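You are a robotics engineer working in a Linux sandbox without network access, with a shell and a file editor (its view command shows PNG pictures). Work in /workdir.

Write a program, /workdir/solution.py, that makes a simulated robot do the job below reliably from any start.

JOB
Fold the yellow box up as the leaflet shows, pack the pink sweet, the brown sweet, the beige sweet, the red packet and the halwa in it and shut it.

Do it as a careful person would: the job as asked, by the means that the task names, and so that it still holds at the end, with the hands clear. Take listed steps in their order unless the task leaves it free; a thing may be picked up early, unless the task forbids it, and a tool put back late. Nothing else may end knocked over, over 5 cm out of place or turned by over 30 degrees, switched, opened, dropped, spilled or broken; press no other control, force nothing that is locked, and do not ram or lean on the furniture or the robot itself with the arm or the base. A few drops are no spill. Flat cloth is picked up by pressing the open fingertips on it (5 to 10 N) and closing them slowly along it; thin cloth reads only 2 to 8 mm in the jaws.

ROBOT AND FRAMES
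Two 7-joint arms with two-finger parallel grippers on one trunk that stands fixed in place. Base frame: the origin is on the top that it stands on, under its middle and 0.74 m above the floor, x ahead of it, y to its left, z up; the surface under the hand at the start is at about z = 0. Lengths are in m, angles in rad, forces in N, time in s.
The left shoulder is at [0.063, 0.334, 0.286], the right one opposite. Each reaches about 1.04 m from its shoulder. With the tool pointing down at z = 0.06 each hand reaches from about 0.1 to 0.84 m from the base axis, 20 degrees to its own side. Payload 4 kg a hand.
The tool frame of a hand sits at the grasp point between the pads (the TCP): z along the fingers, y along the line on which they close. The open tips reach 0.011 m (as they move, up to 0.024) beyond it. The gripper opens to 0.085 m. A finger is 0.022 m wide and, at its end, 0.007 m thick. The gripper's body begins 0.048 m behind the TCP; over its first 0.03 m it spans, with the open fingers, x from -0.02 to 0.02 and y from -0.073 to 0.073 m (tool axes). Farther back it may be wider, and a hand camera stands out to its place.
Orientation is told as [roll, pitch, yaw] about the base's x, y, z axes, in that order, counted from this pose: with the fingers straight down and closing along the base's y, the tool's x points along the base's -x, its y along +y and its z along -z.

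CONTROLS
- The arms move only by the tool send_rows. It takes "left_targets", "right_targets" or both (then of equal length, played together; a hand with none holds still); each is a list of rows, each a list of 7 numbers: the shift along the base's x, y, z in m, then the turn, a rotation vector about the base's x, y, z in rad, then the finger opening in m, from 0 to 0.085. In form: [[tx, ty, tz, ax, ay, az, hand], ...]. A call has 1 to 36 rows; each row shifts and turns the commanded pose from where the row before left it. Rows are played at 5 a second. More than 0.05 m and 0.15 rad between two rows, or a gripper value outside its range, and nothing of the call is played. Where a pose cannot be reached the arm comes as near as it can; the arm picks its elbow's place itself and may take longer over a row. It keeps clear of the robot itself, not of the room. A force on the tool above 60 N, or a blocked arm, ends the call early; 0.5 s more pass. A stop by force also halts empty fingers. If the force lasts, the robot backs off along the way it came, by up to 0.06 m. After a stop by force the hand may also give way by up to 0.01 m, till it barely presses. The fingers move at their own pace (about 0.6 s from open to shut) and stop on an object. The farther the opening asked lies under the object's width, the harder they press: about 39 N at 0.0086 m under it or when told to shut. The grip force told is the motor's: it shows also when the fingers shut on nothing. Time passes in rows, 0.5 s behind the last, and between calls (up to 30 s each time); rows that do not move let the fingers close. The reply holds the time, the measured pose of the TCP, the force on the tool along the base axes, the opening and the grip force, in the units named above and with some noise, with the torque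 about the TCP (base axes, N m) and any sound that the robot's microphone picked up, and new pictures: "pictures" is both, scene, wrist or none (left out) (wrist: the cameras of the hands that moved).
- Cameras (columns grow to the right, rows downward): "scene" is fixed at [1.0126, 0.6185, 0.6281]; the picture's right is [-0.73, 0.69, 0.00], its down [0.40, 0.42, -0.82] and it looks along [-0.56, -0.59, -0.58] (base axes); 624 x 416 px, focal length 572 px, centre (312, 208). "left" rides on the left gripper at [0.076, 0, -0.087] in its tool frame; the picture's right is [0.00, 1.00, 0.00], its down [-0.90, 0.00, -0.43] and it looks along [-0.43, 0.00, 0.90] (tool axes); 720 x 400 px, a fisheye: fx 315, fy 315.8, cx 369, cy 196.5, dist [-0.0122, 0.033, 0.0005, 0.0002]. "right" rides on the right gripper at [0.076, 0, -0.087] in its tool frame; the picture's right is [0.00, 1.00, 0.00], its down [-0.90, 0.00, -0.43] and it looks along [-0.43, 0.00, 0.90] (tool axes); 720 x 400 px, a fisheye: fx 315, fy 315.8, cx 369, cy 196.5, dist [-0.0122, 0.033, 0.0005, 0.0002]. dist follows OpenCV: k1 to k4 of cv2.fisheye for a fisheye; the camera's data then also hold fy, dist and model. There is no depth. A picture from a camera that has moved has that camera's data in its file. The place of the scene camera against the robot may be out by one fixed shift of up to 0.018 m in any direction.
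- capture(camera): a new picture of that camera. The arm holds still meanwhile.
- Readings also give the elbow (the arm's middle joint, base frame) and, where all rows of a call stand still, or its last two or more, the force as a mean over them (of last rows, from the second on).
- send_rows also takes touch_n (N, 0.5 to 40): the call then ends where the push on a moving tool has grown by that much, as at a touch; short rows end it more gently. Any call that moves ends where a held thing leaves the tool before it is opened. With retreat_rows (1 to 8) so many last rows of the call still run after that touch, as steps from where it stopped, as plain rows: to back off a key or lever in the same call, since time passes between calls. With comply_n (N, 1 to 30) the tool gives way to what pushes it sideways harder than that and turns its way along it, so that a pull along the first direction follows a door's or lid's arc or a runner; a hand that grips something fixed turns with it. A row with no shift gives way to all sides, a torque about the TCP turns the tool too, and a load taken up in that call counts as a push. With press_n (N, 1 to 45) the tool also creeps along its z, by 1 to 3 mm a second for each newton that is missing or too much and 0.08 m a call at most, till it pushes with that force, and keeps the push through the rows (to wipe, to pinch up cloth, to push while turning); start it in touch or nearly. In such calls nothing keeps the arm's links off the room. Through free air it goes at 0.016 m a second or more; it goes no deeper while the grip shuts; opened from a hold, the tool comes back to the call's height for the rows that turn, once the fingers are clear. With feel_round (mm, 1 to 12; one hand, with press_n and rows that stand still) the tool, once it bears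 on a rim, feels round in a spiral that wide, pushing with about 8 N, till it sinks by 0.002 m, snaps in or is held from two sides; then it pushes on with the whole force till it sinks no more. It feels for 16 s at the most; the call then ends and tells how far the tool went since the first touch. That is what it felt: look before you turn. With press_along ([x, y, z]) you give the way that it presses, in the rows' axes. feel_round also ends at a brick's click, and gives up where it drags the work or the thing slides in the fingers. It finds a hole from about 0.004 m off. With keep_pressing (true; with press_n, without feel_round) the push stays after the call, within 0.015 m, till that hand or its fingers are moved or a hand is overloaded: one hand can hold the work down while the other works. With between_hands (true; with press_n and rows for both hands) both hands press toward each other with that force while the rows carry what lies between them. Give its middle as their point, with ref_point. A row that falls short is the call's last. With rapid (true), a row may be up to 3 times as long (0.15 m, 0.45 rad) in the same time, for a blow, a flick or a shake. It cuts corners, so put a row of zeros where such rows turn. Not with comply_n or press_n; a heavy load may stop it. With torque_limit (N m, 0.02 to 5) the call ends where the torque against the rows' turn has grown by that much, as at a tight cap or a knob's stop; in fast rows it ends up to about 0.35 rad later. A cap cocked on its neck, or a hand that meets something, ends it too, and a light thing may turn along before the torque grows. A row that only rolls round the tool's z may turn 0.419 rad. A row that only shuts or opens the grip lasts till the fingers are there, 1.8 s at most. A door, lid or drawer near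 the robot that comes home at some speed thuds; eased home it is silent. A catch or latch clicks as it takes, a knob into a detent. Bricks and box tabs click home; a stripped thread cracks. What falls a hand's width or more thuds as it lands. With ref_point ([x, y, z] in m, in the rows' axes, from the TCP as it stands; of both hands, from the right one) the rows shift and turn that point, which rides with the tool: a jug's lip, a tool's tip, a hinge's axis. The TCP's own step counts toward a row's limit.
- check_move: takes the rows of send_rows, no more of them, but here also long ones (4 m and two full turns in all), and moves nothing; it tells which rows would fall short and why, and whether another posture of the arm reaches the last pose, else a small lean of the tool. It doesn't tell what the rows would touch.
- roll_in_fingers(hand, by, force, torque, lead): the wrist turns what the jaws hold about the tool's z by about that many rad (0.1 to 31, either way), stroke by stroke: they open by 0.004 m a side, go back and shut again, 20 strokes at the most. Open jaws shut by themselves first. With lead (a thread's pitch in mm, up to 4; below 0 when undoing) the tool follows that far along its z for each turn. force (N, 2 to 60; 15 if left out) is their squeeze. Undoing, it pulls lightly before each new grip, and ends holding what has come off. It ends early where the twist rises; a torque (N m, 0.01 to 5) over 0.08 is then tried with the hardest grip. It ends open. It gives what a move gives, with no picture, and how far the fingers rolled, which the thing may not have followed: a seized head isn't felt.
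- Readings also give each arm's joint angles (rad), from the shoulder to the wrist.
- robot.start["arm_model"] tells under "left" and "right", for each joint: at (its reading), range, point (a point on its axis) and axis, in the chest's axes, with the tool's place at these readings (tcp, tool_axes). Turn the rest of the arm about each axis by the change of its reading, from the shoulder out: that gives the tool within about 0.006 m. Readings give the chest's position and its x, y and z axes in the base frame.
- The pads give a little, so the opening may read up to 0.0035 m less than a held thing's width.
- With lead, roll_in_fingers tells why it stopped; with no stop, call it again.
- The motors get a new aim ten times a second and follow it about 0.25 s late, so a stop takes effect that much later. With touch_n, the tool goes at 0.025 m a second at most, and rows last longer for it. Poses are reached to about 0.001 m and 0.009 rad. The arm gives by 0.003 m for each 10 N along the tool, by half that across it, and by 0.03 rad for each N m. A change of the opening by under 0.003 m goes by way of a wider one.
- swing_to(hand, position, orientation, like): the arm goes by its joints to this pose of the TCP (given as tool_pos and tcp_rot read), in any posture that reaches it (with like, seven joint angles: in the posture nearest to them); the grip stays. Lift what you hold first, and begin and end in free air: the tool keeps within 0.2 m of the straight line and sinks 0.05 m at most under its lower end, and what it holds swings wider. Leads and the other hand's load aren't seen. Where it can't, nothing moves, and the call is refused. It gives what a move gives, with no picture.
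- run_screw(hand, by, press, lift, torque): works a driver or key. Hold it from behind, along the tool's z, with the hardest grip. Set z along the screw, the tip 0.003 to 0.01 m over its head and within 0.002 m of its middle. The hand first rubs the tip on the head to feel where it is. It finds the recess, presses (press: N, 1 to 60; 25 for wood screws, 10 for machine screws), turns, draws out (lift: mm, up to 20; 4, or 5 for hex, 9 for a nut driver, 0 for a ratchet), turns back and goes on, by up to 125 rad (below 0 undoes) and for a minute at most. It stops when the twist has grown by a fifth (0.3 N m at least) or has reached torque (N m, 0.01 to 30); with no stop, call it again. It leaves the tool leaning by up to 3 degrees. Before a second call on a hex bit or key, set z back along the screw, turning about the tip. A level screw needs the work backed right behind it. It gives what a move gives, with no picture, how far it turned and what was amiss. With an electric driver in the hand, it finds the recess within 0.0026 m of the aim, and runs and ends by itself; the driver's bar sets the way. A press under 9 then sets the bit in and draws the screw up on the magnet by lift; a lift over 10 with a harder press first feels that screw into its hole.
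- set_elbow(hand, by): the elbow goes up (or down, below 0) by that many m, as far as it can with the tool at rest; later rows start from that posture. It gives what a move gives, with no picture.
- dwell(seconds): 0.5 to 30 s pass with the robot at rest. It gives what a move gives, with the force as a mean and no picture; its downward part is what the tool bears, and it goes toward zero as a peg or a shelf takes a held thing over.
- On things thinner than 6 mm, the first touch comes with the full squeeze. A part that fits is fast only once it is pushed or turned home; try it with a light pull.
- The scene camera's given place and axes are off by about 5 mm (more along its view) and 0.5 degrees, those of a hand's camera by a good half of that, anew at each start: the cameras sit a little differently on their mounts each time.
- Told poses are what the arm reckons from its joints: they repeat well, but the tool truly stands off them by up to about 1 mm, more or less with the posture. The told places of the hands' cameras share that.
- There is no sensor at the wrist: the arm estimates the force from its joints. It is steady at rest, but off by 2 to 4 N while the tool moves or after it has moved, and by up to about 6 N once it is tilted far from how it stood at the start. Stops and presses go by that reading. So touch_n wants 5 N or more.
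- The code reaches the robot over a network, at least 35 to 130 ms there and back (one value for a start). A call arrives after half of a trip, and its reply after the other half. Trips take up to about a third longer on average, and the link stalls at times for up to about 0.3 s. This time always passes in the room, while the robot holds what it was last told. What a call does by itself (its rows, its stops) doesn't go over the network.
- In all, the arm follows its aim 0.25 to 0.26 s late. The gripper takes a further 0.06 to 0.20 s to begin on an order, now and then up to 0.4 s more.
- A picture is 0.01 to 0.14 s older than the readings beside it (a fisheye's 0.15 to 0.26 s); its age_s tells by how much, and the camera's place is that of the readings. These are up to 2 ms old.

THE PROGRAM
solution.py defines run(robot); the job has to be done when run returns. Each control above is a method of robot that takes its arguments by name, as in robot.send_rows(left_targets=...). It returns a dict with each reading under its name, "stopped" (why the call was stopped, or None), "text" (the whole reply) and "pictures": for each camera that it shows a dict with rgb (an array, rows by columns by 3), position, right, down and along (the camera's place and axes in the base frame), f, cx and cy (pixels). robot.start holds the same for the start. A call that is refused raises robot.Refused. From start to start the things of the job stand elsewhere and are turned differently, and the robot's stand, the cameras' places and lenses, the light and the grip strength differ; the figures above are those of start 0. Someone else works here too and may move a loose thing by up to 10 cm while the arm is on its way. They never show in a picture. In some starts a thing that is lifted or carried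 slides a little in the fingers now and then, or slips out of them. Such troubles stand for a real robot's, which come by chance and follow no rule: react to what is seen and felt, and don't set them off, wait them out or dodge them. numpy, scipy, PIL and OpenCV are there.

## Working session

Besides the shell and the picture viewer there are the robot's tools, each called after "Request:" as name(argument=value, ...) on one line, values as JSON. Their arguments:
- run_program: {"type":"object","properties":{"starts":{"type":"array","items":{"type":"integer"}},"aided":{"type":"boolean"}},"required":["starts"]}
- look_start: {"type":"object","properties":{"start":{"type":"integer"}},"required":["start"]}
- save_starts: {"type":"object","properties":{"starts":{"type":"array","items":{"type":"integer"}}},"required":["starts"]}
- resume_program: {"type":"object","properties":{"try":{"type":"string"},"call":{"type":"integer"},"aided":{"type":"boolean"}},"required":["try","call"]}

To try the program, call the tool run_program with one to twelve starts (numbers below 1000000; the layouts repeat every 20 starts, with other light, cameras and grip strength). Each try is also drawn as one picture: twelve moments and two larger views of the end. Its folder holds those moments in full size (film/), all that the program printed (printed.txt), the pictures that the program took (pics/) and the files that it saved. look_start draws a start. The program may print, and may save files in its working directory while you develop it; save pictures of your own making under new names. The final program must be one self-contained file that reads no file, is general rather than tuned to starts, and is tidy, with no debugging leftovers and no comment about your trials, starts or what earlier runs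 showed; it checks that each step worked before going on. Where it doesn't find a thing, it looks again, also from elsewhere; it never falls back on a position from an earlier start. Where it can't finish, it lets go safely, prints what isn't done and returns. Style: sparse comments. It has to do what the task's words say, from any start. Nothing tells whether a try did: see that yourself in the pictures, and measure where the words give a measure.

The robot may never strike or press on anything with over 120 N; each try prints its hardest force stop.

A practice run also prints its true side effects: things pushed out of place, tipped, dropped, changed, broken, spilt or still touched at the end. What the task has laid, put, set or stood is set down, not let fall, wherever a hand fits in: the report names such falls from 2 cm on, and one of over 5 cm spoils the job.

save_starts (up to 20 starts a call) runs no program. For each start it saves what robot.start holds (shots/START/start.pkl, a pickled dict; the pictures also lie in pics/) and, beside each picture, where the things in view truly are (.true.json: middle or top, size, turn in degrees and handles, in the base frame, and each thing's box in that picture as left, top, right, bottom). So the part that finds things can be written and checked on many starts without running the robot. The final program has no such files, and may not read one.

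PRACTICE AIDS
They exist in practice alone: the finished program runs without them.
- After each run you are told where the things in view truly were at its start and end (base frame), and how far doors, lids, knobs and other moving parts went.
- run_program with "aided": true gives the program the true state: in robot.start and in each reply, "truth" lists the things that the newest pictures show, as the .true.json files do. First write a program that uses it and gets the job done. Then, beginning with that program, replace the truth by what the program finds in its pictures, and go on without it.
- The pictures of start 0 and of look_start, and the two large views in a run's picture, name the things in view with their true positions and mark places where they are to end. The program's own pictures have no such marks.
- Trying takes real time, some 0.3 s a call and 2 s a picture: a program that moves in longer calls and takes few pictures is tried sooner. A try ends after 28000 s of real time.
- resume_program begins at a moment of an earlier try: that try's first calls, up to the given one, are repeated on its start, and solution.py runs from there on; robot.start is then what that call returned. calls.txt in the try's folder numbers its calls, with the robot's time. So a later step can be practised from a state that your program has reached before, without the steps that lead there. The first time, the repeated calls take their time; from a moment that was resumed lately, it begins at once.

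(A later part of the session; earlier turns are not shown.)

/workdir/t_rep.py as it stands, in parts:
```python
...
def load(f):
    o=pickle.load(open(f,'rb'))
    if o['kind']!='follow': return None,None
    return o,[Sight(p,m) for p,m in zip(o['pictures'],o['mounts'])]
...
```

Request:
run_program(starts=[100,101,102,103,104,105,106,107,108,109], aided=false)

```text
start 100: the program ran to its end; ended at 649 s after 269 calls; force stops 0; side effects: none; picture: runs/046_start100/film.png
truly, at the start (base frame, m): yellow box middle [0.544, -0.019, 0.002], turned -167.0 degrees; sweet middle [0.582, 0.283, 0.014], turned -177.0 degrees; yellow box inside top [0.544, -0.02, 0.003], turned -167.0 degrees; sweet middle [0.487, 0.277, 0.014], turned -177.0 degrees; sweet middle [0.392, 0.272, 0.013], turned -177.0 degrees; red packet middle [0.435, 0.357, 0.014], turned -177.0 degrees; halwa middle [0.535, 0.362, 0.015], turned 93.0 degrees; sweet box leaflet middle [0.224, -0.055, 0.133], turned 93.0 degrees; yellow box right side middle [0.426, -0.045, 0.002], turned to 0.0 degrees (shut 90.0, open 0.0); yellow box right front ear middle [0.403, 0.059, 0.002], turned to -0.0 degrees (shut 90.0, open 0.0); sweet tray middle [0.488, 0.32, 0.005], turned 93.0 degrees; yellow box right back ear middle [0.45, -0.148, 0.002], turned to 0.0 degrees (shut 90.0, open 0.0); yellow box front wall middle [0.521, 0.084, 0.002], turned to -0.0 degrees (shut 90.0, open 0.0); yellow box wall top middle [0.515, 0.111, 0.002], turned to -0.0 degrees (shut 90.0, open 0.0); yellow box inner wall middle [0.509, 0.137, 0.002], turned to 0.0 degrees (shut 90.0, open 0.0); yellow box back wall middle [0.567, -0.122, 0.002], turned to -0.0 degrees (shut 90.0, open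 0.0)
truly, at the end (base frame, m): yellow box inside top [0.573, -0.046, 0.003], turned -180.0 degrees; yellow box wall top middle [0.573, 0.035, 0.05], turned to 85.3 degrees (shut 90.0, open 0.0); yellow box front wall middle [0.573, 0.038, 0.026], turned to 89.4 degrees (shut 90.0, open 0.0); yellow box lid flap middle [0.573, 0.026, 0.028], turned to 86.4 degrees (shut 90.0, open 0.0); yellow box inner wall middle [0.573, 0.031, 0.027], turned to 93.8 degrees (shut 90.0, open 0.0); yellow box lid middle [0.573, -0.051, 0.049], turned to 93.2 degrees (shut 90.0, open 0.0); yellow box back wall middle [0.573, -0.127, 0.026], turned to 87.4 degrees (shut 90.0, open 0.0); yellow box left back ear middle [0.643, -0.122, 0.026], turned to 89.4 degrees (shut 90.0, open 0.0); yellow box right side middle [0.476, -0.044, 0.026], turned to 89.3 degrees (shut 90.0, open 0.0); yellow box left lid wing middle [0.662, -0.048, 0.03], turned to 99.4 degrees (shut 90.0, open 0.0); yellow box left side middle [0.67, -0.043, 0.026], turned to 89.3 degrees (shut 90.0, open 0.0); sweet tray middle [0.488, 0.32, 0.005], turned 93.0 degrees; sweet box leaflet middle [0.224, -0.055, 0.133], turned 93.0 degrees
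truly, parts that move: yellow box right side turns from 90 (shut) to 0 (open) degrees: 0 at the start, 0 to 156.7 on the way, 89.3 at the end; yellow box right front ear turns from 90 (shut) to 0 (open) degrees: -0 at the start, -65 to 145.7 on the way, 89.6 at the end; yellow box right back ear turns from 90 (shut) to 0 (open) degrees: 0 at the start, -64.9 to 144.4 on the way, 89.4 at the end; yellow box front wall turns from 90 (shut) to 0 (open) degrees: -0 at the start, -0.3 to 90.7 on the way, 89.4 at the end; yellow box wall top turns from 90 (shut) to 0 (open) degrees: -0 at the start, -0 to 90.6 on the way, 85.3 at the end; yellow box inner wall turns from 90 (shut) to 0 (open) degrees: 0 at the start, -0.4 to 144.8 on the way, 93.8 at the end; yellow box back wall turns from 90 (shut) to 0 (open) degrees: -0 at the start, -0.2 to 90.5 on the way, 87.4 at the end; yellow box right lid wing turns from 90 (shut) to 0 (open) degrees: 0 at the start, 0 to 165.6 on the way, 96.8 at the end
The box is folded, packed and shut.

start 101: the program ran to its end; ended at 685 s after 282 calls; force stops 0; side effects: none; picture: runs/046_start101/film.png
truly, at the start (base frame, m): yellow box middle [0.553, -0.084, 0.002], turned -152.0 degrees; sweet middle [0.464, 0.377, 0.014], turned 179.0 degrees; yellow box inside top [0.554, -0.086, 0.003], turned -152.0 degrees; sweet middle [0.369, 0.378, 0.014], turned 179.0 degrees; sweet middle [0.274, 0.38, 0.013], turned 179.0 degrees; red packet middle [0.324, 0.461, 0.014], turned 179.0 degrees; halwa middle [0.424, 0.459, 0.015], turned 89.0 degrees; sweet box leaflet middle [0.265, -0.082, 0.133], turned 97.0 degrees; sweet tray middle [0.373, 0.42, 0.005], turned 89.0 degrees; yellow box right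 front ear middle [0.397, -0.045, 0.002], turned to -0.0 degrees (shut 90.0, open 0.0); yellow box inner wall middle [0.479, 0.057, 0.002], turned to -0.0 degrees (shut 90.0, open 0.0); yellow box wall top middle [0.491, 0.033, 0.002], turned to -0.0 degrees (shut 90.0, open 0.0); yellow box front wall middle [0.504, 0.009, 0.002], turned to -0.0 degrees (shut 90.0, open 0.0); yellow box right side middle [0.446, -0.141, 0.002], turned to 0.0 degrees (shut 90.0, open 0.0); yellow box left front ear middle [0.61, 0.067, 0.002], turned to -0.0 degrees (shut 90.0, open 0.0); yellow box right back ear middle [0.496, -0.234, 0.002], turned to 0.0 degrees (shut 90.0, open 0.0)
truly, at the end (base frame, m): yellow box middle [0.574, -0.044, 0.002], turned -180.0 degrees; yellow box inside top [0.574, -0.045, 0.003], turned -180.0 degrees; yellow box wall top middle [0.574, 0.035, 0.05], turned to 83.5 degrees (shut 90.0, open 0.0); yellow box front wall middle [0.574, 0.038, 0.026], turned to 89.5 degrees (shut 90.0, open 0.0); yellow box inner wall middle [0.574, 0.031, 0.027], turned to 96.3 degrees (shut 90.0, open 0.0); yellow box lid flap middle [0.574, 0.027, 0.027], turned to 85.3 degrees (shut 90.0, open 0.0); yellow box back wall middle [0.575, -0.126, 0.026], turned to 87.5 degrees (shut 90.0, open 0.0); yellow box lid middle [0.574, -0.051, 0.048], turned to 93.6 degrees (shut 90.0, open 0.0); yellow box left back ear middle [0.644, -0.122, 0.026], turned to 89.4 degrees (shut 90.0, open 0.0); yellow box right side middle [0.478, -0.044, 0.026], turned to 89.4 degrees (shut 90.0, open 0.0); yellow box left lid wing middle [0.663, -0.048, 0.03], turned to 102.1 degrees (shut 90.0, open 0.0); yellow box left side middle [0.671, -0.043, 0.026], turned to 89.4 degrees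 (shut 90.0, open 0.0); sweet box leaflet middle [0.265, -0.082, 0.133], turned 97.0 degrees; sweet tray middle [0.373, 0.42, 0.005], turned 89.0 degrees
truly, parts that move: yellow box right front ear turns from 90 (shut) to 0 (open) degrees: -0 at the start, -67.5 to 143.8 on the way, 89.6 at the end; yellow box inner wall turns from 90 (shut) to 0 (open) degrees: -0 at the start, -0.3 to 144 on the way, 96.3 at the end; yellow box wall top turns from 90 (shut) to 0 (open) degrees: -0 at the start, -0 to 91 on the way, 83.5 at the end; yellow box front wall turns from 90 (shut) to 0 (open) degrees: -0 at the start, -0.3 to 91.1 on the way, 89.5 at the end; yellow box right side turns from 90 (shut) to 0 (open) degrees: 0 at the start, 0 to 157.5 on the way, 89.4 at the end; yellow box left front ear turns from 90 (shut) to 0 (open) degrees: -0 at the start, -63.9 to 142.4 on the way, 89.6 at the end; yellow box right back ear turns from 90 (shut) to 0 (open) degrees: 0 at the start, -67.5 to 142.8 on the way, 89.4 at the end; yellow box back wall turns from 90 (shut) to 0 (open) degrees: -0 at the start, -0.4 to 90.5 on the way, 87.5 at the end
The box is folded, packed and shut.

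start 102: the program ran to its end; ended at 749 s after 329 calls; force stops 0; side effects: none; picture: runs/046_start102/film.png
truly, at the start (base frame, m): yellow box middle [0.575, 0.099, 0.002], turned -36.0 degrees; sweet middle [0.558, 0.49, 0.014], turned 180.0 degrees; yellow box inside top [0.576, 0.101, 0.003], turned -36.0 degrees; sweet middle [0.463, 0.49, 0.014], turned 180.0 degrees; sweet middle [0.368, 0.49, 0.013], turned 180.0 degrees; red packet middle [0.416, 0.572, 0.014], turned 180.0 degrees; halwa middle [0.516, 0.572, 0.015], turned 90.0 degrees; sweet box leaflet middle [0.268, 0.014, 0.133], turned 75.0 degrees; yellow box left front ear middle [0.414, 0.084, 0.002], turned to -0.0 degrees (shut 90.0, open 0.0); yellow box inner wall middle [0.48, -0.03, 0.002], turned to -0.0 degrees (shut 90.0, open 0.0); yellow box wall top middle [0.496, -0.008, 0.002], turned to -0.0 degrees (shut 90.0, open 0.0); yellow box front wall middle [0.512, 0.014, 0.002], turned to -0.0 degrees (shut 90.0, open 0.0); yellow box left side middle [0.477, 0.171, 0.002], turned to 0.0 degrees (shut 90.0, open 0.0); sweet tray middle [0.466, 0.532, 0.005], turned 90.0 degrees; yellow box right front ear middle [0.608, -0.058, 0.002], turned to -0.0 degrees (shut 90.0, open 0.0); yellow box left back ear middle [0.54, 0.256, 0.002], turned to 0.0 degrees (shut 90.0, open 0.0)
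truly, at the end (base frame, m): yellow box inside top [0.578, -0.046, 0.003], turned 180.0 degrees; yellow box wall top middle [0.578, 0.034, 0.05], turned to 84.4 degrees (shut 90.0, open 0.0); yellow box front wall middle [0.578, 0.038, 0.026], turned to 89.5 degrees (shut 90.0, open 0.0); yellow box inner wall middle [0.578, 0.031, 0.027], turned to 95.4 degrees (shut 90.0, open 0.0); yellow box lid flap middle [0.578, 0.027, 0.026], turned to 86.9 degrees (shut 90.0, open 0.0); yellow box lid middle [0.578, -0.05, 0.048], turned to 92.4 degrees (shut 90.0, open 0.0); yellow box back wall middle [0.577, -0.126, 0.026], turned to 89.1 degrees (shut 90.0, open 0.0); yellow box left back ear middle [0.647, -0.123, 0.026], turned to 89.5 degrees (shut 90.0, open 0.0); yellow box right side middle [0.481, -0.044, 0.026], turned to 89.4 degrees (shut 90.0, open 0.0); yellow box left lid wing middle [0.667, -0.048, 0.029], turned to 97.7 degrees (shut 90.0, open 0.0); yellow box left side middle [0.674, -0.045, 0.026], turned to 89.4 degrees (shut 90.0, open 0.0); sweet box leaflet middle [0.268, 0.014, 0.133], turned 75.0 degrees
truly, parts that move: yellow box left front ear turns from 90 (shut) to 0 (open) degrees: -0 at the start, -68.3 to 142.5 on the way, 89.6 at the end; yellow box inner wall turns from 90 (shut) to 0 (open) degrees: -0 at the start, -0.5 to 144.2 on the way, 95.4 at the end; yellow box wall top turns from 90 (shut) to 0 (open) degrees: -0 at the start, -0 to 91.7 on the way, 84.4 at the end; yellow box front wall turns from 90 (shut) to 0 (open) degrees: -0 at the start, -0.3 to 91.7 on the way, 89.5 at the end; yellow box left side turns from 90 (shut) to 0 (open) degrees: 0 at the start, 0 to 157.8 on the way, 89.4 at the end; yellow box right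 front ear turns from 90 (shut) to 0 (open) degrees: -0 at the start, -59.6 to 141.8 on the way, 89.6 at the end; yellow box left back ear turns from 90 (shut) to 0 (open) degrees: 0 at the start, -68.3 to 142.9 on the way, 89.5 at the end; yellow box right side turns from 90 (shut) to 0 (open) degrees: 0 at the start, 0 to 155 on the way, 89.4 at the end
The box is folded, packed and shut.

start 103: the program ran to its end; ended at 662 s after 270 calls; force stops 0; side effects: none; picture: runs/046_start103/film.png
truly, at the start (base frame, m): yellow box middle [0.54, -0.046, 0.002], turned 171.0 degrees; sweet middle [0.517, 0.307, 0.014], turned 154.0 degrees; yellow box inside top [0.54, -0.047, 0.003], turned 171.0 degrees; sweet middle [0.432, 0.348, 0.014], turned 154.0 degrees; sweet middle [0.347, 0.39, 0.013], turned 154.0 degrees; red packet middle [0.426, 0.443, 0.014], turned 154.0 degrees; halwa middle [0.516, 0.399, 0.015], turned 64.0 degrees; sweet box leaflet middle [0.196, -0.007, 0.133], turned 89.0 degrees; yellow box right side middle [0.421, -0.026, 0.002], turned to 0.0 degrees (shut 90.0, open 0.0); yellow box right front ear middle [0.439, 0.08, 0.002], turned to -0.0 degrees (shut 90.0, open 0.0); yellow box right back ear middle [0.404, -0.13, 0.002], turned to 0.0 degrees (shut 90.0, open 0.0); sweet tray middle [0.453, 0.385, 0.005], turned 64.0 degrees; yellow box front wall middle [0.558, 0.059, 0.002], turned to -0.0 degrees (shut 90.0, open 0.0); yellow box wall top middle [0.562, 0.086, 0.002], turned to -0.0 degrees (shut 90.0, open 0.0); yellow box inner wall middle [0.567, 0.112, 0.002], turned to -0.0 degrees (shut 90.0, open 0.0); yellow box back wall middle [0.523, -0.15, 0.002], turned to -0.0 degrees (shut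 90.0, open 0.0)
truly, at the end (base frame, m): yellow box inside top [0.575, -0.045, 0.003], turned -180.0 degrees; yellow box wall top middle [0.574, 0.035, 0.05], turned to 84.4 degrees (shut 90.0, open 0.0); yellow box front wall middle [0.574, 0.038, 0.026], turned to 89.4 degrees (shut 90.0, open 0.0); yellow box inner wall middle [0.574, 0.031, 0.027], turned to 94.7 degrees (shut 90.0, open 0.0); yellow box lid flap middle [0.574, 0.027, 0.026], turned to 86.2 degrees (shut 90.0, open 0.0); yellow box lid middle [0.575, -0.05, 0.048], turned to 93.6 degrees (shut 90.0, open 0.0); yellow box back wall middle [0.576, -0.126, 0.026], turned to 87.9 degrees (shut 90.0, open 0.0); yellow box left back ear middle [0.645, -0.121, 0.026], turned to 89.4 degrees (shut 90.0, open 0.0); yellow box right side middle [0.478, -0.044, 0.026], turned to 89.4 degrees (shut 90.0, open 0.0); yellow box left lid wing middle [0.664, -0.047, 0.029], turned to 98.5 degrees (shut 90.0, open 0.0); yellow box left side middle [0.672, -0.043, 0.026], turned to 89.4 degrees (shut 90.0, open 0.0); sweet tray middle [0.453, 0.385, 0.005], turned 64.0 degrees; sweet box leaflet middle [0.196, -0.007, 0.133], turned 89.0 degrees
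truly, parts that move: yellow box right side turns from 90 (shut) to 0 (open) degrees: 0 at the start, 0 to 157.5 on the way, 89.4 at the end; yellow box right front ear turns from 90 (shut) to 0 (open) degrees: -0 at the start, -67.6 to 144.8 on the way, 89.6 at the end; yellow box right back ear turns from 90 (shut) to 0 (open) degrees: 0 at the start, -67.5 to 142.4 on the way, 89.4 at the end; yellow box front wall turns from 90 (shut) to 0 (open) degrees: -0 at the start, -0.3 to 90.6 on the way, 89.4 at the end; yellow box wall top turns from 90 (shut) to 0 (open) degrees: -0 at the start, -0 to 90.5 on the way, 84.4 at the end; yellow box inner wall turns from 90 (shut) to 0 (open) degrees: -0 at the start, -0.4 to 144.9 on the way, 94.7 at the end; yellow box back wall turns from 90 (shut) to 0 (open) degrees: -0 at the start, -0.2 to 90.5 on the way, 87.9 at the end; yellow box lid turns from 90 (shut) to 0 (open) degrees: 0 at the start, -0.2 to 93.6 on the way, 93.6 at the end
The box is folded, packed and shut.

start 104: the program ran to its end; ended at 642 s after 272 calls; force stops 0; side effects: none; picture: runs/046_start104/film.png
truly, at the start (base frame, m): yellow box middle [0.536, -0.065, 0.002], turned -170.0 degrees; sweet middle [0.61, 0.363, 0.014], turned -126.0 degrees; yellow box inside top [0.536, -0.067, 0.003], turned -170.0 degrees; sweet middle [0.554, 0.286, 0.014], turned -126.0 degrees; sweet middle [0.499, 0.209, 0.013], turned -126.0 degrees; red packet middle [0.46, 0.296, 0.014], turned -126.0 degrees; halwa middle [0.519, 0.377, 0.015], turned 144.0 degrees; sweet box leaflet middle [0.217, -0.054, 0.133], turned 86.0 degrees; yellow box right front ear middle [0.398, 0.019, 0.002], turned to -0.0 degrees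 (shut 90.0, open 0.0); yellow box right side middle [0.417, -0.087, 0.002], turned to 0.0 degrees (shut 90.0, open 0.0); yellow box front wall middle [0.517, 0.039, 0.002], turned to -0.0 degrees (shut 90.0, open 0.0); yellow box right back ear middle [0.437, -0.19, 0.002], turned to 0.0 degrees (shut 90.0, open 0.0); yellow box wall top middle [0.512, 0.066, 0.002], turned to -0.0 degrees (shut 90.0, open 0.0); sweet tray middle [0.522, 0.313, 0.005], turned 144.0 degrees; yellow box inner wall middle [0.507, 0.092, 0.002], turned to 0.0 degrees (shut 90.0, open 0.0); yellow box back wall middle [0.555, -0.169, 0.002], turned to -0.0 degrees (shut 90.0, open 0.0)
truly, at the end (base frame, m): yellow box inside top [0.582, -0.037, 0.003], turned -180.0 degrees; yellow box wall top middle [0.582, 0.043, 0.05], turned to 85.5 degrees (shut 90.0, open 0.0); yellow box front wall middle [0.582, 0.046, 0.026], turned to 89.4 degrees (shut 90.0, open 0.0); yellow box inner wall middle [0.582, 0.039, 0.026], turned to 93.7 degrees (shut 90.0, open 0.0); yellow box lid flap middle [0.582, 0.035, 0.026], turned to 85.6 degrees (shut 90.0, open 0.0); yellow box lid middle [0.582, -0.042, 0.047], turned to 94.1 degrees (shut 90.0, open 0.0); yellow box back wall middle [0.582, -0.118, 0.026], turned to 87.5 degrees (shut 90.0, open 0.0); yellow box left back ear middle [0.652, -0.114, 0.026], turned to 89.4 degrees (shut 90.0, open 0.0); yellow box right side middle [0.485, -0.036, 0.026], turned to 89.5 degrees (shut 90.0, open 0.0); yellow box left lid wing middle [0.672, -0.04, 0.029], turned to 95.8 degrees (shut 90.0, open 0.0); yellow box left side middle [0.679, -0.035, 0.026], turned to 89.5 degrees (shut 90.0, open 0.0); sweet tray middle [0.522, 0.313, 0.005], turned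 144.0 degrees; sweet box leaflet middle [0.217, -0.054, 0.133], turned 86.0 degrees
truly, parts that move: yellow box right front ear turns from 90 (shut) to 0 (open) degrees: -0 at the start, -61.8 to 144.7 on the way, 89.6 at the end; yellow box right side turns from 90 (shut) to 0 (open) degrees: 0 at the start, 0 to 155.7 on the way, 89.5 at the end; yellow box front wall turns from 90 (shut) to 0 (open) degrees: -0 at the start, -0.2 to 91 on the way, 89.4 at the end; yellow box right back ear turns from 90 (shut) to 0 (open) degrees: 0 at the start, -61.8 to 143.4 on the way, 89.4 at the end; yellow box wall top turns from 90 (shut) to 0 (open) degrees: -0 at the start, -0 to 91.2 on the way, 85.5 at the end; yellow box inner wall turns from 90 (shut) to 0 (open) degrees: 0 at the start, -0.7 to 144.7 on the way, 93.7 at the end; yellow box back wall turns from 90 (shut) to 0 (open) degrees: -0 at the start, -0.1 to 88.9 on the way, 87.5 at the end; yellow box lid turns from 90 (shut) to 0 (open) degrees: 0 at the start, -0.1 to 94.1 on the way, 94.1 at the end
The box is folded, packed and shut.

start 105: the program ran to its end; ended at 628 s after 266 calls; force stops 0; side effects: none; picture: runs/046_start105/film.png
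truly, at the start (base frame, m): yellow box middle [0.546, -0.129, 0.002], turned 171.0 degrees; sweet middle [0.453, 0.347, 0.014], turned -25.0 degrees; yellow box inside top [0.545, -0.13, 0.003], turned 171.0 degrees; sweet middle [0.539, 0.307, 0.014], turned -25.0 degrees; sweet middle [0.626, 0.268, 0.013], turned -25.0 degrees; red packet middle [0.548, 0.213, 0.014], turned -25.0 degrees; halwa middle [0.457, 0.255, 0.015], turned -115.0 degrees; sweet box leaflet middle [0.285, -0.135, 0.133], turned 87.0 degrees; yellow box right front ear middle [0.444, -0.003, 0.002], turned to -0.0 degrees (shut 90.0, open 0.0); yellow box right side middle [0.427, -0.109, 0.002], turned to 0.0 degrees (shut 90.0, open 0.0); yellow box right back ear middle [0.41, -0.213, 0.002], turned to 0.0 degrees (shut 90.0, open 0.0); yellow box front wall middle [0.563, -0.024, 0.002], turned to -0.0 degrees (shut 90.0, open 0.0); sweet tray middle [0.519, 0.27, 0.005], turned -115.0 degrees; yellow box wall top middle [0.567, 0.003, 0.002], turned to -0.0 degrees (shut 90.0, open 0.0); yellow box inner wall middle [0.571, 0.029, 0.002], turned to 0.0 degrees (shut 90.0, open 0.0); yellow box back wall middle [0.529, -0.233, 0.002], turned to -0.0 degrees (shut 90.0, open 0.0)
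truly, at the end (base frame, m): yellow box inside top [0.577, -0.044, 0.003], turned 180.0 degrees; yellow box wall top middle [0.577, 0.036, 0.05], turned to 80.7 degrees (shut 90.0, open 0.0); yellow box front wall middle [0.577, 0.039, 0.026], turned to 89.5 degrees (shut 90.0, open 0.0); yellow box inner wall middle [0.577, 0.032, 0.027], turned to 98.5 degrees (shut 90.0, open 0.0); yellow box lid flap middle [0.577, 0.029, 0.026], turned to 88.1 degrees (shut 90.0, open 0.0); yellow box lid middle [0.577, -0.048, 0.048], turned to 91.8 degrees (shut 90.0, open 0.0); yellow box back wall middle [0.577, -0.124, 0.026], turned to 89.7 degrees (shut 90.0, open 0.0); yellow box left back ear middle [0.647, -0.121, 0.026], turned to 89.6 degrees (shut 90.0, open 0.0); yellow box right side middle [0.48, -0.042, 0.026], turned to 89.3 degrees (shut 90.0, open 0.0); yellow box left lid wing middle [0.666, -0.045, 0.029], turned to 99.0 degrees (shut 90.0, open 0.0); yellow box left side middle [0.674, -0.043, 0.026], turned to 89.3 degrees (shut 90.0, open 0.0); sweet tray middle [0.519, 0.27, 0.005], turned -115.0 degrees; sweet box leaflet middle [0.285, -0.135, 0.133], turned 87.0 degrees
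truly, parts that move: yellow box right front ear turns from 90 (shut) to 0 (open) degrees: -0 at the start, -62.1 to 146.5 on the way, 89.6 at the end; yellow box right side turns from 90 (shut) to 0 (open) degrees: 0 at the start, 0 to 155.8 on the way, 89.3 at the end; yellow box right back ear turns from 90 (shut) to 0 (open) degrees: 0 at the start, -62 to 142.1 on the way, 89.6 at the end; yellow box front wall turns from 90 (shut) to 0 (open) degrees: -0 at the start, -0.3 to 91.1 on the way, 89.5 at the end; yellow box wall top turns from 90 (shut) to 0 (open) degrees: -0 at the start, -0 to 91.6 on the way, 80.7 at the end; yellow box inner wall turns from 90 (shut) to 0 (open) degrees: 0 at the start, -0.5 to 146.1 on the way, 98.5 at the end; yellow box back wall turns from 90 (shut) to 0 (open) degrees: -0 at the start, -0.1 to 90.5 on the way, 89.7 at the end; yellow box lid turns from 90 (shut) to 0 (open) degrees: 0 at the start, -0.2 to 91.8 on the way, 91.8 at the end
The box is folded, packed and shut.

start 106: the program ran to its end; ended at 666 s after 278 calls; force stops 0; side effects: none; picture: runs/046_start106/film.png
truly, at the start (base frame, m): yellow box middle [0.54, -0.09, 0.002], turned -170.0 degrees; sweet middle [0.55, 0.163, 0.014], turned 104.0 degrees; yellow box inside top [0.54, -0.091, 0.003], turned -170.0 degrees; sweet middle [0.527, 0.255, 0.014], turned 104.0 degrees; sweet middle [0.503, 0.347, 0.013], turned 104.0 degrees; red packet middle [0.594, 0.321, 0.014], turned 104.0 degrees; halwa middle [0.619, 0.224, 0.015], turned 14.0 degrees; yellow box right side middle [0.421, -0.11, 0.002], turned to 0.0 degrees (shut 90.0, open 0.0); yellow box right back ear middle [0.439, -0.214, 0.002], turned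 to 0.0 degrees (shut 90.0, open 0.0); sweet box leaflet middle [0.235, -0.19, 0.133], turned 92.0 degrees; yellow box right front ear middle [0.403, -0.004, 0.002], turned to -0.0 degrees (shut 90.0, open 0.0); yellow box back wall middle [0.558, -0.194, 0.002], turned to -0.0 degrees (shut 90.0, open 0.0); yellow box front wall middle [0.522, 0.015, 0.002], turned to -0.0 degrees (shut 90.0, open 0.0); yellow box wall top middle [0.518, 0.042, 0.002], turned to -0.0 degrees (shut 90.0, open 0.0); sweet tray middle [0.568, 0.263, 0.005], turned 14.0 degrees; yellow box inner wall middle [0.513, 0.068, 0.002], turned to -0.0 degrees (shut 90.0, open 0.0)
truly, at the end (base frame, m): yellow box inside top [0.577, -0.042, 0.003], turned 180.0 degrees; yellow box wall top middle [0.577, 0.038, 0.05], turned to 83.4 degrees (shut 90.0, open 0.0); yellow box front wall middle [0.577, 0.041, 0.026], turned to 89.4 degrees (shut 90.0, open 0.0); yellow box inner wall middle [0.577, 0.034, 0.027], turned to 95.9 degrees (shut 90.0, open 0.0); yellow box lid flap middle [0.577, 0.031, 0.025], turned to 87.7 degrees (shut 90.0, open 0.0); yellow box lid middle [0.577, -0.046, 0.047], turned to 92.2 degrees (shut 90.0, open 0.0); yellow box back wall middle [0.576, -0.122, 0.026], turned to 89.7 degrees (shut 90.0, open 0.0); yellow box left back ear middle [0.646, -0.119, 0.026], turned to 89.6 degrees (shut 90.0, open 0.0); yellow box right side middle [0.48, -0.04, 0.026], turned to 89.4 degrees (shut 90.0, open 0.0); yellow box left lid wing middle [0.666, -0.044, 0.029], turned to 99.3 degrees (shut 90.0, open 0.0); yellow box left side middle [0.673, -0.041, 0.026], turned to 89.4 degrees (shut 90.0, open 0.0); sweet tray middle [0.568, 0.263, 0.005], turned 14.0 degrees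; sweet box leaflet middle [0.235, -0.19, 0.133], turned 92.0 degrees
truly, parts that move: yellow box right side turns from 90 (shut) to 0 (open) degrees: 0 at the start, 0 to 154.2 on the way, 89.4 at the end; yellow box right back ear turns from 90 (shut) to 0 (open) degrees: 0 at the start, -56.7 to 145.5 on the way, 89.6 at the end; yellow box right front ear turns from 90 (shut) to 0 (open) degrees: -0 at the start, -56.7 to 146.7 on the way, 89.6 at the end; yellow box back wall turns from 90 (shut) to 0 (open) degrees: -0 at the start, -0.1 to 90.5 on the way, 89.7 at the end; yellow box front wall turns from 90 (shut) to 0 (open) degrees: -0 at the start, -0.3 to 90.6 on the way, 89.4 at the end; yellow box wall top turns from 90 (shut) to 0 (open) degrees: -0 at the start, -0 to 90.5 on the way, 83.4 at the end; yellow box inner wall turns from 90 (shut) to 0 (open) degrees: -0 at the start, -0.4 to 144.7 on the way, 95.9 at the end; yellow box lid turns from 90 (shut) to 0 (open) degrees: 0 at the start, -0.2 to 92.2 on the way, 92.2 at the end
The box is folded, packed and shut.

start 107: the program ran to its end; ended at 640 s after 266 calls; force stops 0; side effects: none; picture: runs/046_start107/film.png
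truly, at the start (base frame, m): yellow box middle [0.607, -0.142, 0.002], turned -172.0 degrees; sweet middle [0.489, 0.341, 0.014], turned -10.0 degrees; yellow box inside top [0.607, -0.144, 0.003], turned -172.0 degrees; sweet middle [0.582, 0.325, 0.014], turned -10.0 degrees; sweet middle [0.676, 0.308, 0.013], turned -10.0 degrees; red packet middle [0.614, 0.236, 0.014], turned -10.0 degrees; halwa middle [0.516, 0.253, 0.015], turned -100.0 degrees; sweet tray middle [0.572, 0.284, 0.005], turned -100.0 degrees; yellow box right front ear middle [0.473, -0.052, 0.002], turned to -0.0 degrees (shut 90.0, open 0.0); sweet box leaflet middle [0.27, -0.172, 0.133], turned 101.0 degrees; yellow box right side middle [0.487, -0.158, 0.002], turned to 0.0 degrees (shut 90.0, open 0.0); yellow box front wall middle [0.593, -0.037, 0.002], turned to -0.0 degrees (shut 90.0, open 0.0); yellow box wall top middle [0.589, -0.01, 0.002], turned to -0.0 degrees (shut 90.0, open 0.0); yellow box inner wall middle [0.586, 0.016, 0.002], turned to -0.0 degrees (shut 90.0, open 0.0); yellow box right back ear middle [0.501, -0.262, 0.002], turned to 0.0 degrees (shut 90.0, open 0.0); yellow box left front ear middle [0.712, -0.02, 0.002], turned to -0.0 degrees (shut 90.0, open 0.0)
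truly, at the end (base frame, m): yellow box inside top [0.578, -0.046, 0.003], turned 180.0 degrees; yellow box wall top middle [0.578, 0.034, 0.05], turned to 83.5 degrees (shut 90.0, open 0.0); yellow box front wall middle [0.578, 0.038, 0.026], turned to 89.5 degrees (shut 90.0, open 0.0); yellow box inner wall middle [0.578, 0.031, 0.027], turned to 96.8 degrees (shut 90.0, open 0.0); yellow box lid flap middle [0.578, 0.026, 0.026], turned to 84.5 degrees (shut 90.0, open 0.0); yellow box back wall middle [0.577, -0.127, 0.026], turned to 87.5 degrees (shut 90.0, open 0.0); yellow box lid middle [0.578, -0.051, 0.048], turned to 93.9 degrees (shut 90.0, open 0.0); yellow box left back ear middle [0.647, -0.123, 0.026], turned to 89.4 degrees (shut 90.0, open 0.0); yellow box right lid wing middle [0.487, -0.048, 0.029], turned to 94.3 degrees (shut 90.0, open 0.0); yellow box right side middle [0.481, -0.044, 0.026], turned to 89.5 degrees (shut 90.0, open 0.0); yellow box left lid wing middle [0.668, -0.049, 0.029], turned to 96.5 degrees (shut 90.0, open 0.0); yellow box left side middle [0.675, -0.045, 0.026], turned to 89.5 degrees (shut 90.0, open 0.0); sweet tray middle [0.572, 0.284, 0.005], turned -100.0 degrees; sweet box leaflet middle [0.27, -0.172, 0.133], turned 101.0 degrees
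truly, parts that move: yellow box right front ear turns from 90 (shut) to 0 (open) degrees: -0 at the start, -62.5 to 151 on the way, 89.6 at the end; yellow box right side turns from 90 (shut) to 0 (open) degrees: 0 at the start, 0 to 155.9 on the way, 89.5 at the end; yellow box front wall turns from 90 (shut) to 0 (open) degrees: -0 at the start, -0.3 to 90.6 on the way, 89.5 at the end; yellow box wall top turns from 90 (shut) to 0 (open) degrees: -0 at the start, -0 to 91.1 on the way, 83.5 at the end; yellow box inner wall turns from 90 (shut) to 0 (open) degrees: -0 at the start, -0.5 to 143.8 on the way, 96.8 at the end; yellow box right back ear turns from 90 (shut) to 0 (open) degrees: 0 at the start, -62.5 to 142.8 on the way, 89.4 at the end; yellow box left front ear turns from 90 (shut) to 0 (open) degrees: -0 at the start, -64.1 to 143.4 on the way, 89.6 at the end; yellow box back wall turns from 90 (shut) to 0 (open) degrees: -0 at the start, -0.6 to 90.5 on the way, 87.5 at the end
The box is folded, packed and shut.

start 108: the program ran to its end; ended at 683 s after 285 calls; force stops 0; side effects: none; picture: runs/046_start108/film.png
truly, at the start (base frame, m): yellow box middle [0.551, 0.004, 0.002], turned -151.0 degrees; sweet middle [0.476, 0.461, 0.014], turned -76.0 degrees; yellow box inside top [0.552, 0.003, 0.003], turned -151.0 degrees; sweet middle [0.498, 0.368, 0.014], turned -76.0 degrees; sweet middle [0.52, 0.276, 0.013], turned -76.0 degrees; red packet middle [0.429, 0.303, 0.014], turned -76.0 degrees; halwa middle [0.406, 0.401, 0.015], turned -166.0 degrees; sweet box leaflet middle [0.259, -0.05, 0.133], turned 97.0 degrees; sweet tray middle [0.456, 0.361, 0.005], turned -166.0 degrees; yellow box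 right front ear middle [0.393, 0.041, 0.002], turned to -0.0 degrees (shut 90.0, open 0.0); yellow box right side middle [0.445, -0.054, 0.002], turned to 0.0 degrees (shut 90.0, open 0.0); yellow box front wall middle [0.5, 0.097, 0.002], turned to -0.0 degrees (shut 90.0, open 0.0); yellow box wall top middle [0.487, 0.121, 0.002], turned to -0.0 degrees (shut 90.0, open 0.0); yellow box inner wall middle [0.474, 0.145, 0.002], turned to -0.0 degrees (shut 90.0, open 0.0); yellow box right back ear middle [0.496, -0.146, 0.002], turned to 0.0 degrees (shut 90.0, open 0.0); yellow box left front ear middle [0.605, 0.156, 0.002], turned to -0.0 degrees (shut 90.0, open 0.0)
truly, at the end (base frame, m): yellow box inside top [0.58, -0.043, 0.003], turned -180.0 degrees; yellow box wall top middle [0.579, 0.037, 0.05], turned to 85.2 degrees (shut 90.0, open 0.0); yellow box front wall middle [0.579, 0.04, 0.026], turned to 89.4 degrees (shut 90.0, open 0.0); yellow box inner wall middle [0.579, 0.033, 0.027], turned to 93.9 degrees (shut 90.0, open 0.0); yellow box lid flap middle [0.579, 0.029, 0.027], turned to 86.1 degrees (shut 90.0, open 0.0); yellow box lid middle [0.58, -0.049, 0.048], turned to 93.6 degrees (shut 90.0, open 0.0); yellow box back wall middle [0.58, -0.124, 0.026], turned to 87.5 degrees (shut 90.0, open 0.0); yellow box left back ear middle [0.65, -0.12, 0.026], turned to 89.4 degrees (shut 90.0, open 0.0); yellow box right side middle [0.483, -0.042, 0.026], turned to 89.4 degrees (shut 90.0, open 0.0); yellow box left lid wing middle [0.67, -0.045, 0.03], turned to 96.6 degrees (shut 90.0, open 0.0); yellow box left side middle [0.676, -0.041, 0.026], turned to 89.4 degrees (shut 90.0, open 0.0); sweet box leaflet middle [0.259, -0.05, 0.133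], turned 97.0 degrees; sweet tray middle [0.456, 0.361, 0.005], turned -166.0 degrees
truly, parts that move: yellow box right front ear turns from 90 (shut) to 0 (open) degrees: -0 at the start, -61.8 to 146.1 on the way, 89.6 at the end; yellow box right side turns from 90 (shut) to 0 (open) degrees: 0 at the start, 0 to 155.7 on the way, 89.4 at the end; yellow box front wall turns from 90 (shut) to 0 (open) degrees: -0 at the start, -0.3 to 90.7 on the way, 89.4 at the end; yellow box wall top turns from 90 (shut) to 0 (open) degrees: -0 at the start, -3 to 90.5 on the way, 85.2 at the end; yellow box inner wall turns from 90 (shut) to 0 (open) degrees: -0 at the start, -0.5 to 145.3 on the way, 93.9 at the end; yellow box right back ear turns from 90 (shut) to 0 (open) degrees: 0 at the start, -61.7 to 147.2 on the way, 89.4 at the end; yellow box left front ear turns from 90 (shut) to 0 (open) degrees: -0 at the start, -68.1 to 144.2 on the way, 89.6 at the end; yellow box right lid wing turns from 90 (shut) to 0 (open) degrees: 0 at the start, 0 to 159.8 on the way, 92.8 at the end
The box is folded, packed and shut.

start 109: the program ran to its end; ended at 668 s after 275 calls; force stops 0; side effects: none; picture: runs/046_start109/film.png
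truly, at the start (base frame, m): yellow box middle [0.543, -0.017, 0.002], turned -147.0 degrees; sweet middle [0.426, 0.342, 0.014], turned 73.0 degrees; yellow box inside top [0.544, -0.018, 0.003], turned -147.0 degrees; sweet middle [0.453, 0.432, 0.014], turned 73.0 degrees; sweet middle [0.481, 0.523, 0.013], turned 73.0 degrees; red packet middle [0.546, 0.453, 0.014], turned 73.0 degrees; halwa middle [0.516, 0.358, 0.015], turned -17.0 degrees; sweet box leaflet middle [0.221, 0.001, 0.133], turned 84.0 degrees; yellow box right front ear middle [0.383, 0.006, 0.002], turned to -0.0 degrees (shut 90.0, open 0.0); yellow box inner wall middle [0.455, 0.117, 0.002], turned to -0.0 degrees (shut 90.0, open 0.0); yellow box wall top middle [0.47, 0.094, 0.002], turned to -0.0 degrees (shut 90.0, open 0.0); yellow box front wall middle [0.485, 0.071, 0.002], turned to -0.0 degrees (shut 90.0, open 0.0); sweet tray middle [0.493, 0.417, 0.005], turned -17.0 degrees; yellow box right side middle [0.442, -0.083, 0.002], turned to -0.0 degrees (shut 90.0, open 0.0); yellow box left front ear middle [0.584, 0.139, 0.002], turned to -0.0 degrees (shut 90.0, open 0.0); yellow box right back ear middle [0.5, -0.171, 0.002], turned to 0.0 degrees (shut 90.0, open 0.0)
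truly, at the end (base frame, m): yellow box middle [0.575, -0.043, 0.002], turned -179.0 degrees; yellow box inside top [0.575, -0.045, 0.003], turned -179.0 degrees; yellow box wall top middle [0.574, 0.036, 0.05], turned to 85.1 degrees (shut 90.0, open 0.0); yellow box front wall middle [0.574, 0.039, 0.026], turned to 89.4 degrees (shut 90.0, open 0.0); yellow box inner wall middle [0.575, 0.032, 0.027], turned to 94.1 degrees (shut 90.0, open 0.0); yellow box lid flap middle [0.575, 0.028, 0.026], turned to 88.7 degrees (shut 90.0, open 0.0); yellow box lid middle [0.576, -0.048, 0.048], turned to 91.5 degrees (shut 90.0, open 0.0); yellow box back wall middle [0.576, -0.125, 0.026], turned to 89.9 degrees (shut 90.0, open 0.0); yellow box left back ear middle [0.646, -0.121, 0.026], turned to 89.6 degrees (shut 90.0, open 0.0); yellow box right side middle [0.479, -0.044, 0.026], turned to 89.3 degrees (shut 90.0, open 0.0); yellow box left lid wing middle [0.665, -0.044, 0.029], turned to 98.2 degrees (shut 90.0, open 0.0); yellow box left side middle [0.672, -0.042, 0.026], turned to 89.3 degrees (shut 90.0, open 0.0); sweet box leaflet middle [0.221, 0.001, 0.133], turned 84.0 degrees; sweet tray middle [0.493, 0.417, 0.005], turned -17.0 degrees
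truly, parts that move: yellow box right front ear turns from 90 (shut) to 0 (open) degrees: -0 at the start, -67.6 to 142 on the way, 89.6 at the end; yellow box inner wall turns from 90 (shut) to 0 (open) degrees: -0 at the start, -0.4 to 143.4 on the way, 94.1 at the end; yellow box wall top turns from 90 (shut) to 0 (open) degrees: -0 at the start, -0 to 91.8 on the way, 85.1 at the end; yellow box front wall turns from 90 (shut) to 0 (open) degrees: -0 at the start, -0.3 to 91.8 on the way, 89.4 at the end; yellow box right side turns from 90 (shut) to 0 (open) degrees: -0 at the start, -0 to 157.5 on the way, 89.3 at the end; yellow box left front ear turns from 90 (shut) to 0 (open) degrees: -0 at the start, -68.7 to 142.5 on the way, 89.6 at the end; yellow box right back ear turns from 90 (shut) to 0 (open) degrees: 0 at the start, -67.6 to 140.8 on the way, 89.6 at the end; yellow box right lid wing turns from 90 (shut) to 0 (open) degrees: 0 at the start, 0 to 168.3 on the way, 98.8 at the end
The box is folded, packed and shut.
```

```bash
cd /workdir && ls runs/046_start100/pics | tail -12; ls runs/046_start100/film; cat runs/046_start10*/printed.txt | sort | uniq -c
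cat > t_end.py <<'E'
import sys,glob,json,cv2,numpy as np
tiles=[]
for d in sorted(sum([glob.glob('runs/'+p) for p in sys.argv[2:]],[])):
    P=sorted(glob.glob(d+'/pics/*_left.png'))
    # last picture with the camera on the +y side (packing attitude), and the very last one
    pack=[p for p in P if abs(json.load(open(p[:-4]+'.json'))['right'][0])>0.9][-1]
    a=cv2.imread(pack)[40:330,190:550]; b=cv2.resize(cv2.imread(P[-1])[:, 60:640],None,fx=290/400,fy=290/400)
    t=np.hstack([a,b[:290,:420]]); cv2.putText(t,d[5:],(5,18),0,0.6,(255,255,255),2); tiles.append(t)
if len(tiles)%2: tiles.append(tiles[0]*0)
cv2.imwrite(sys.argv[1],np.vstack([np.hstack(tiles[i:i+2]) for i in range(0,len(tiles),2)]))
E
python3 t_end.py v/end.png '046_*'
```

```text
279_left.json
279_left.png
284_left.json
284_left.png
286_left.json
286_left.png
288_left.json
288_left.png
296_left.json
296_left.png
311_left.json
311_left.png
00_0s.png
01_22s.png
02_49s.png
03_89s.png
04_121s.png
05_162s.png
06_205s.png
07_263s.png
08_332s.png
09_438s.png
10_542s.png
11_649s.png
     10 The box is folded, packed and shut.
```

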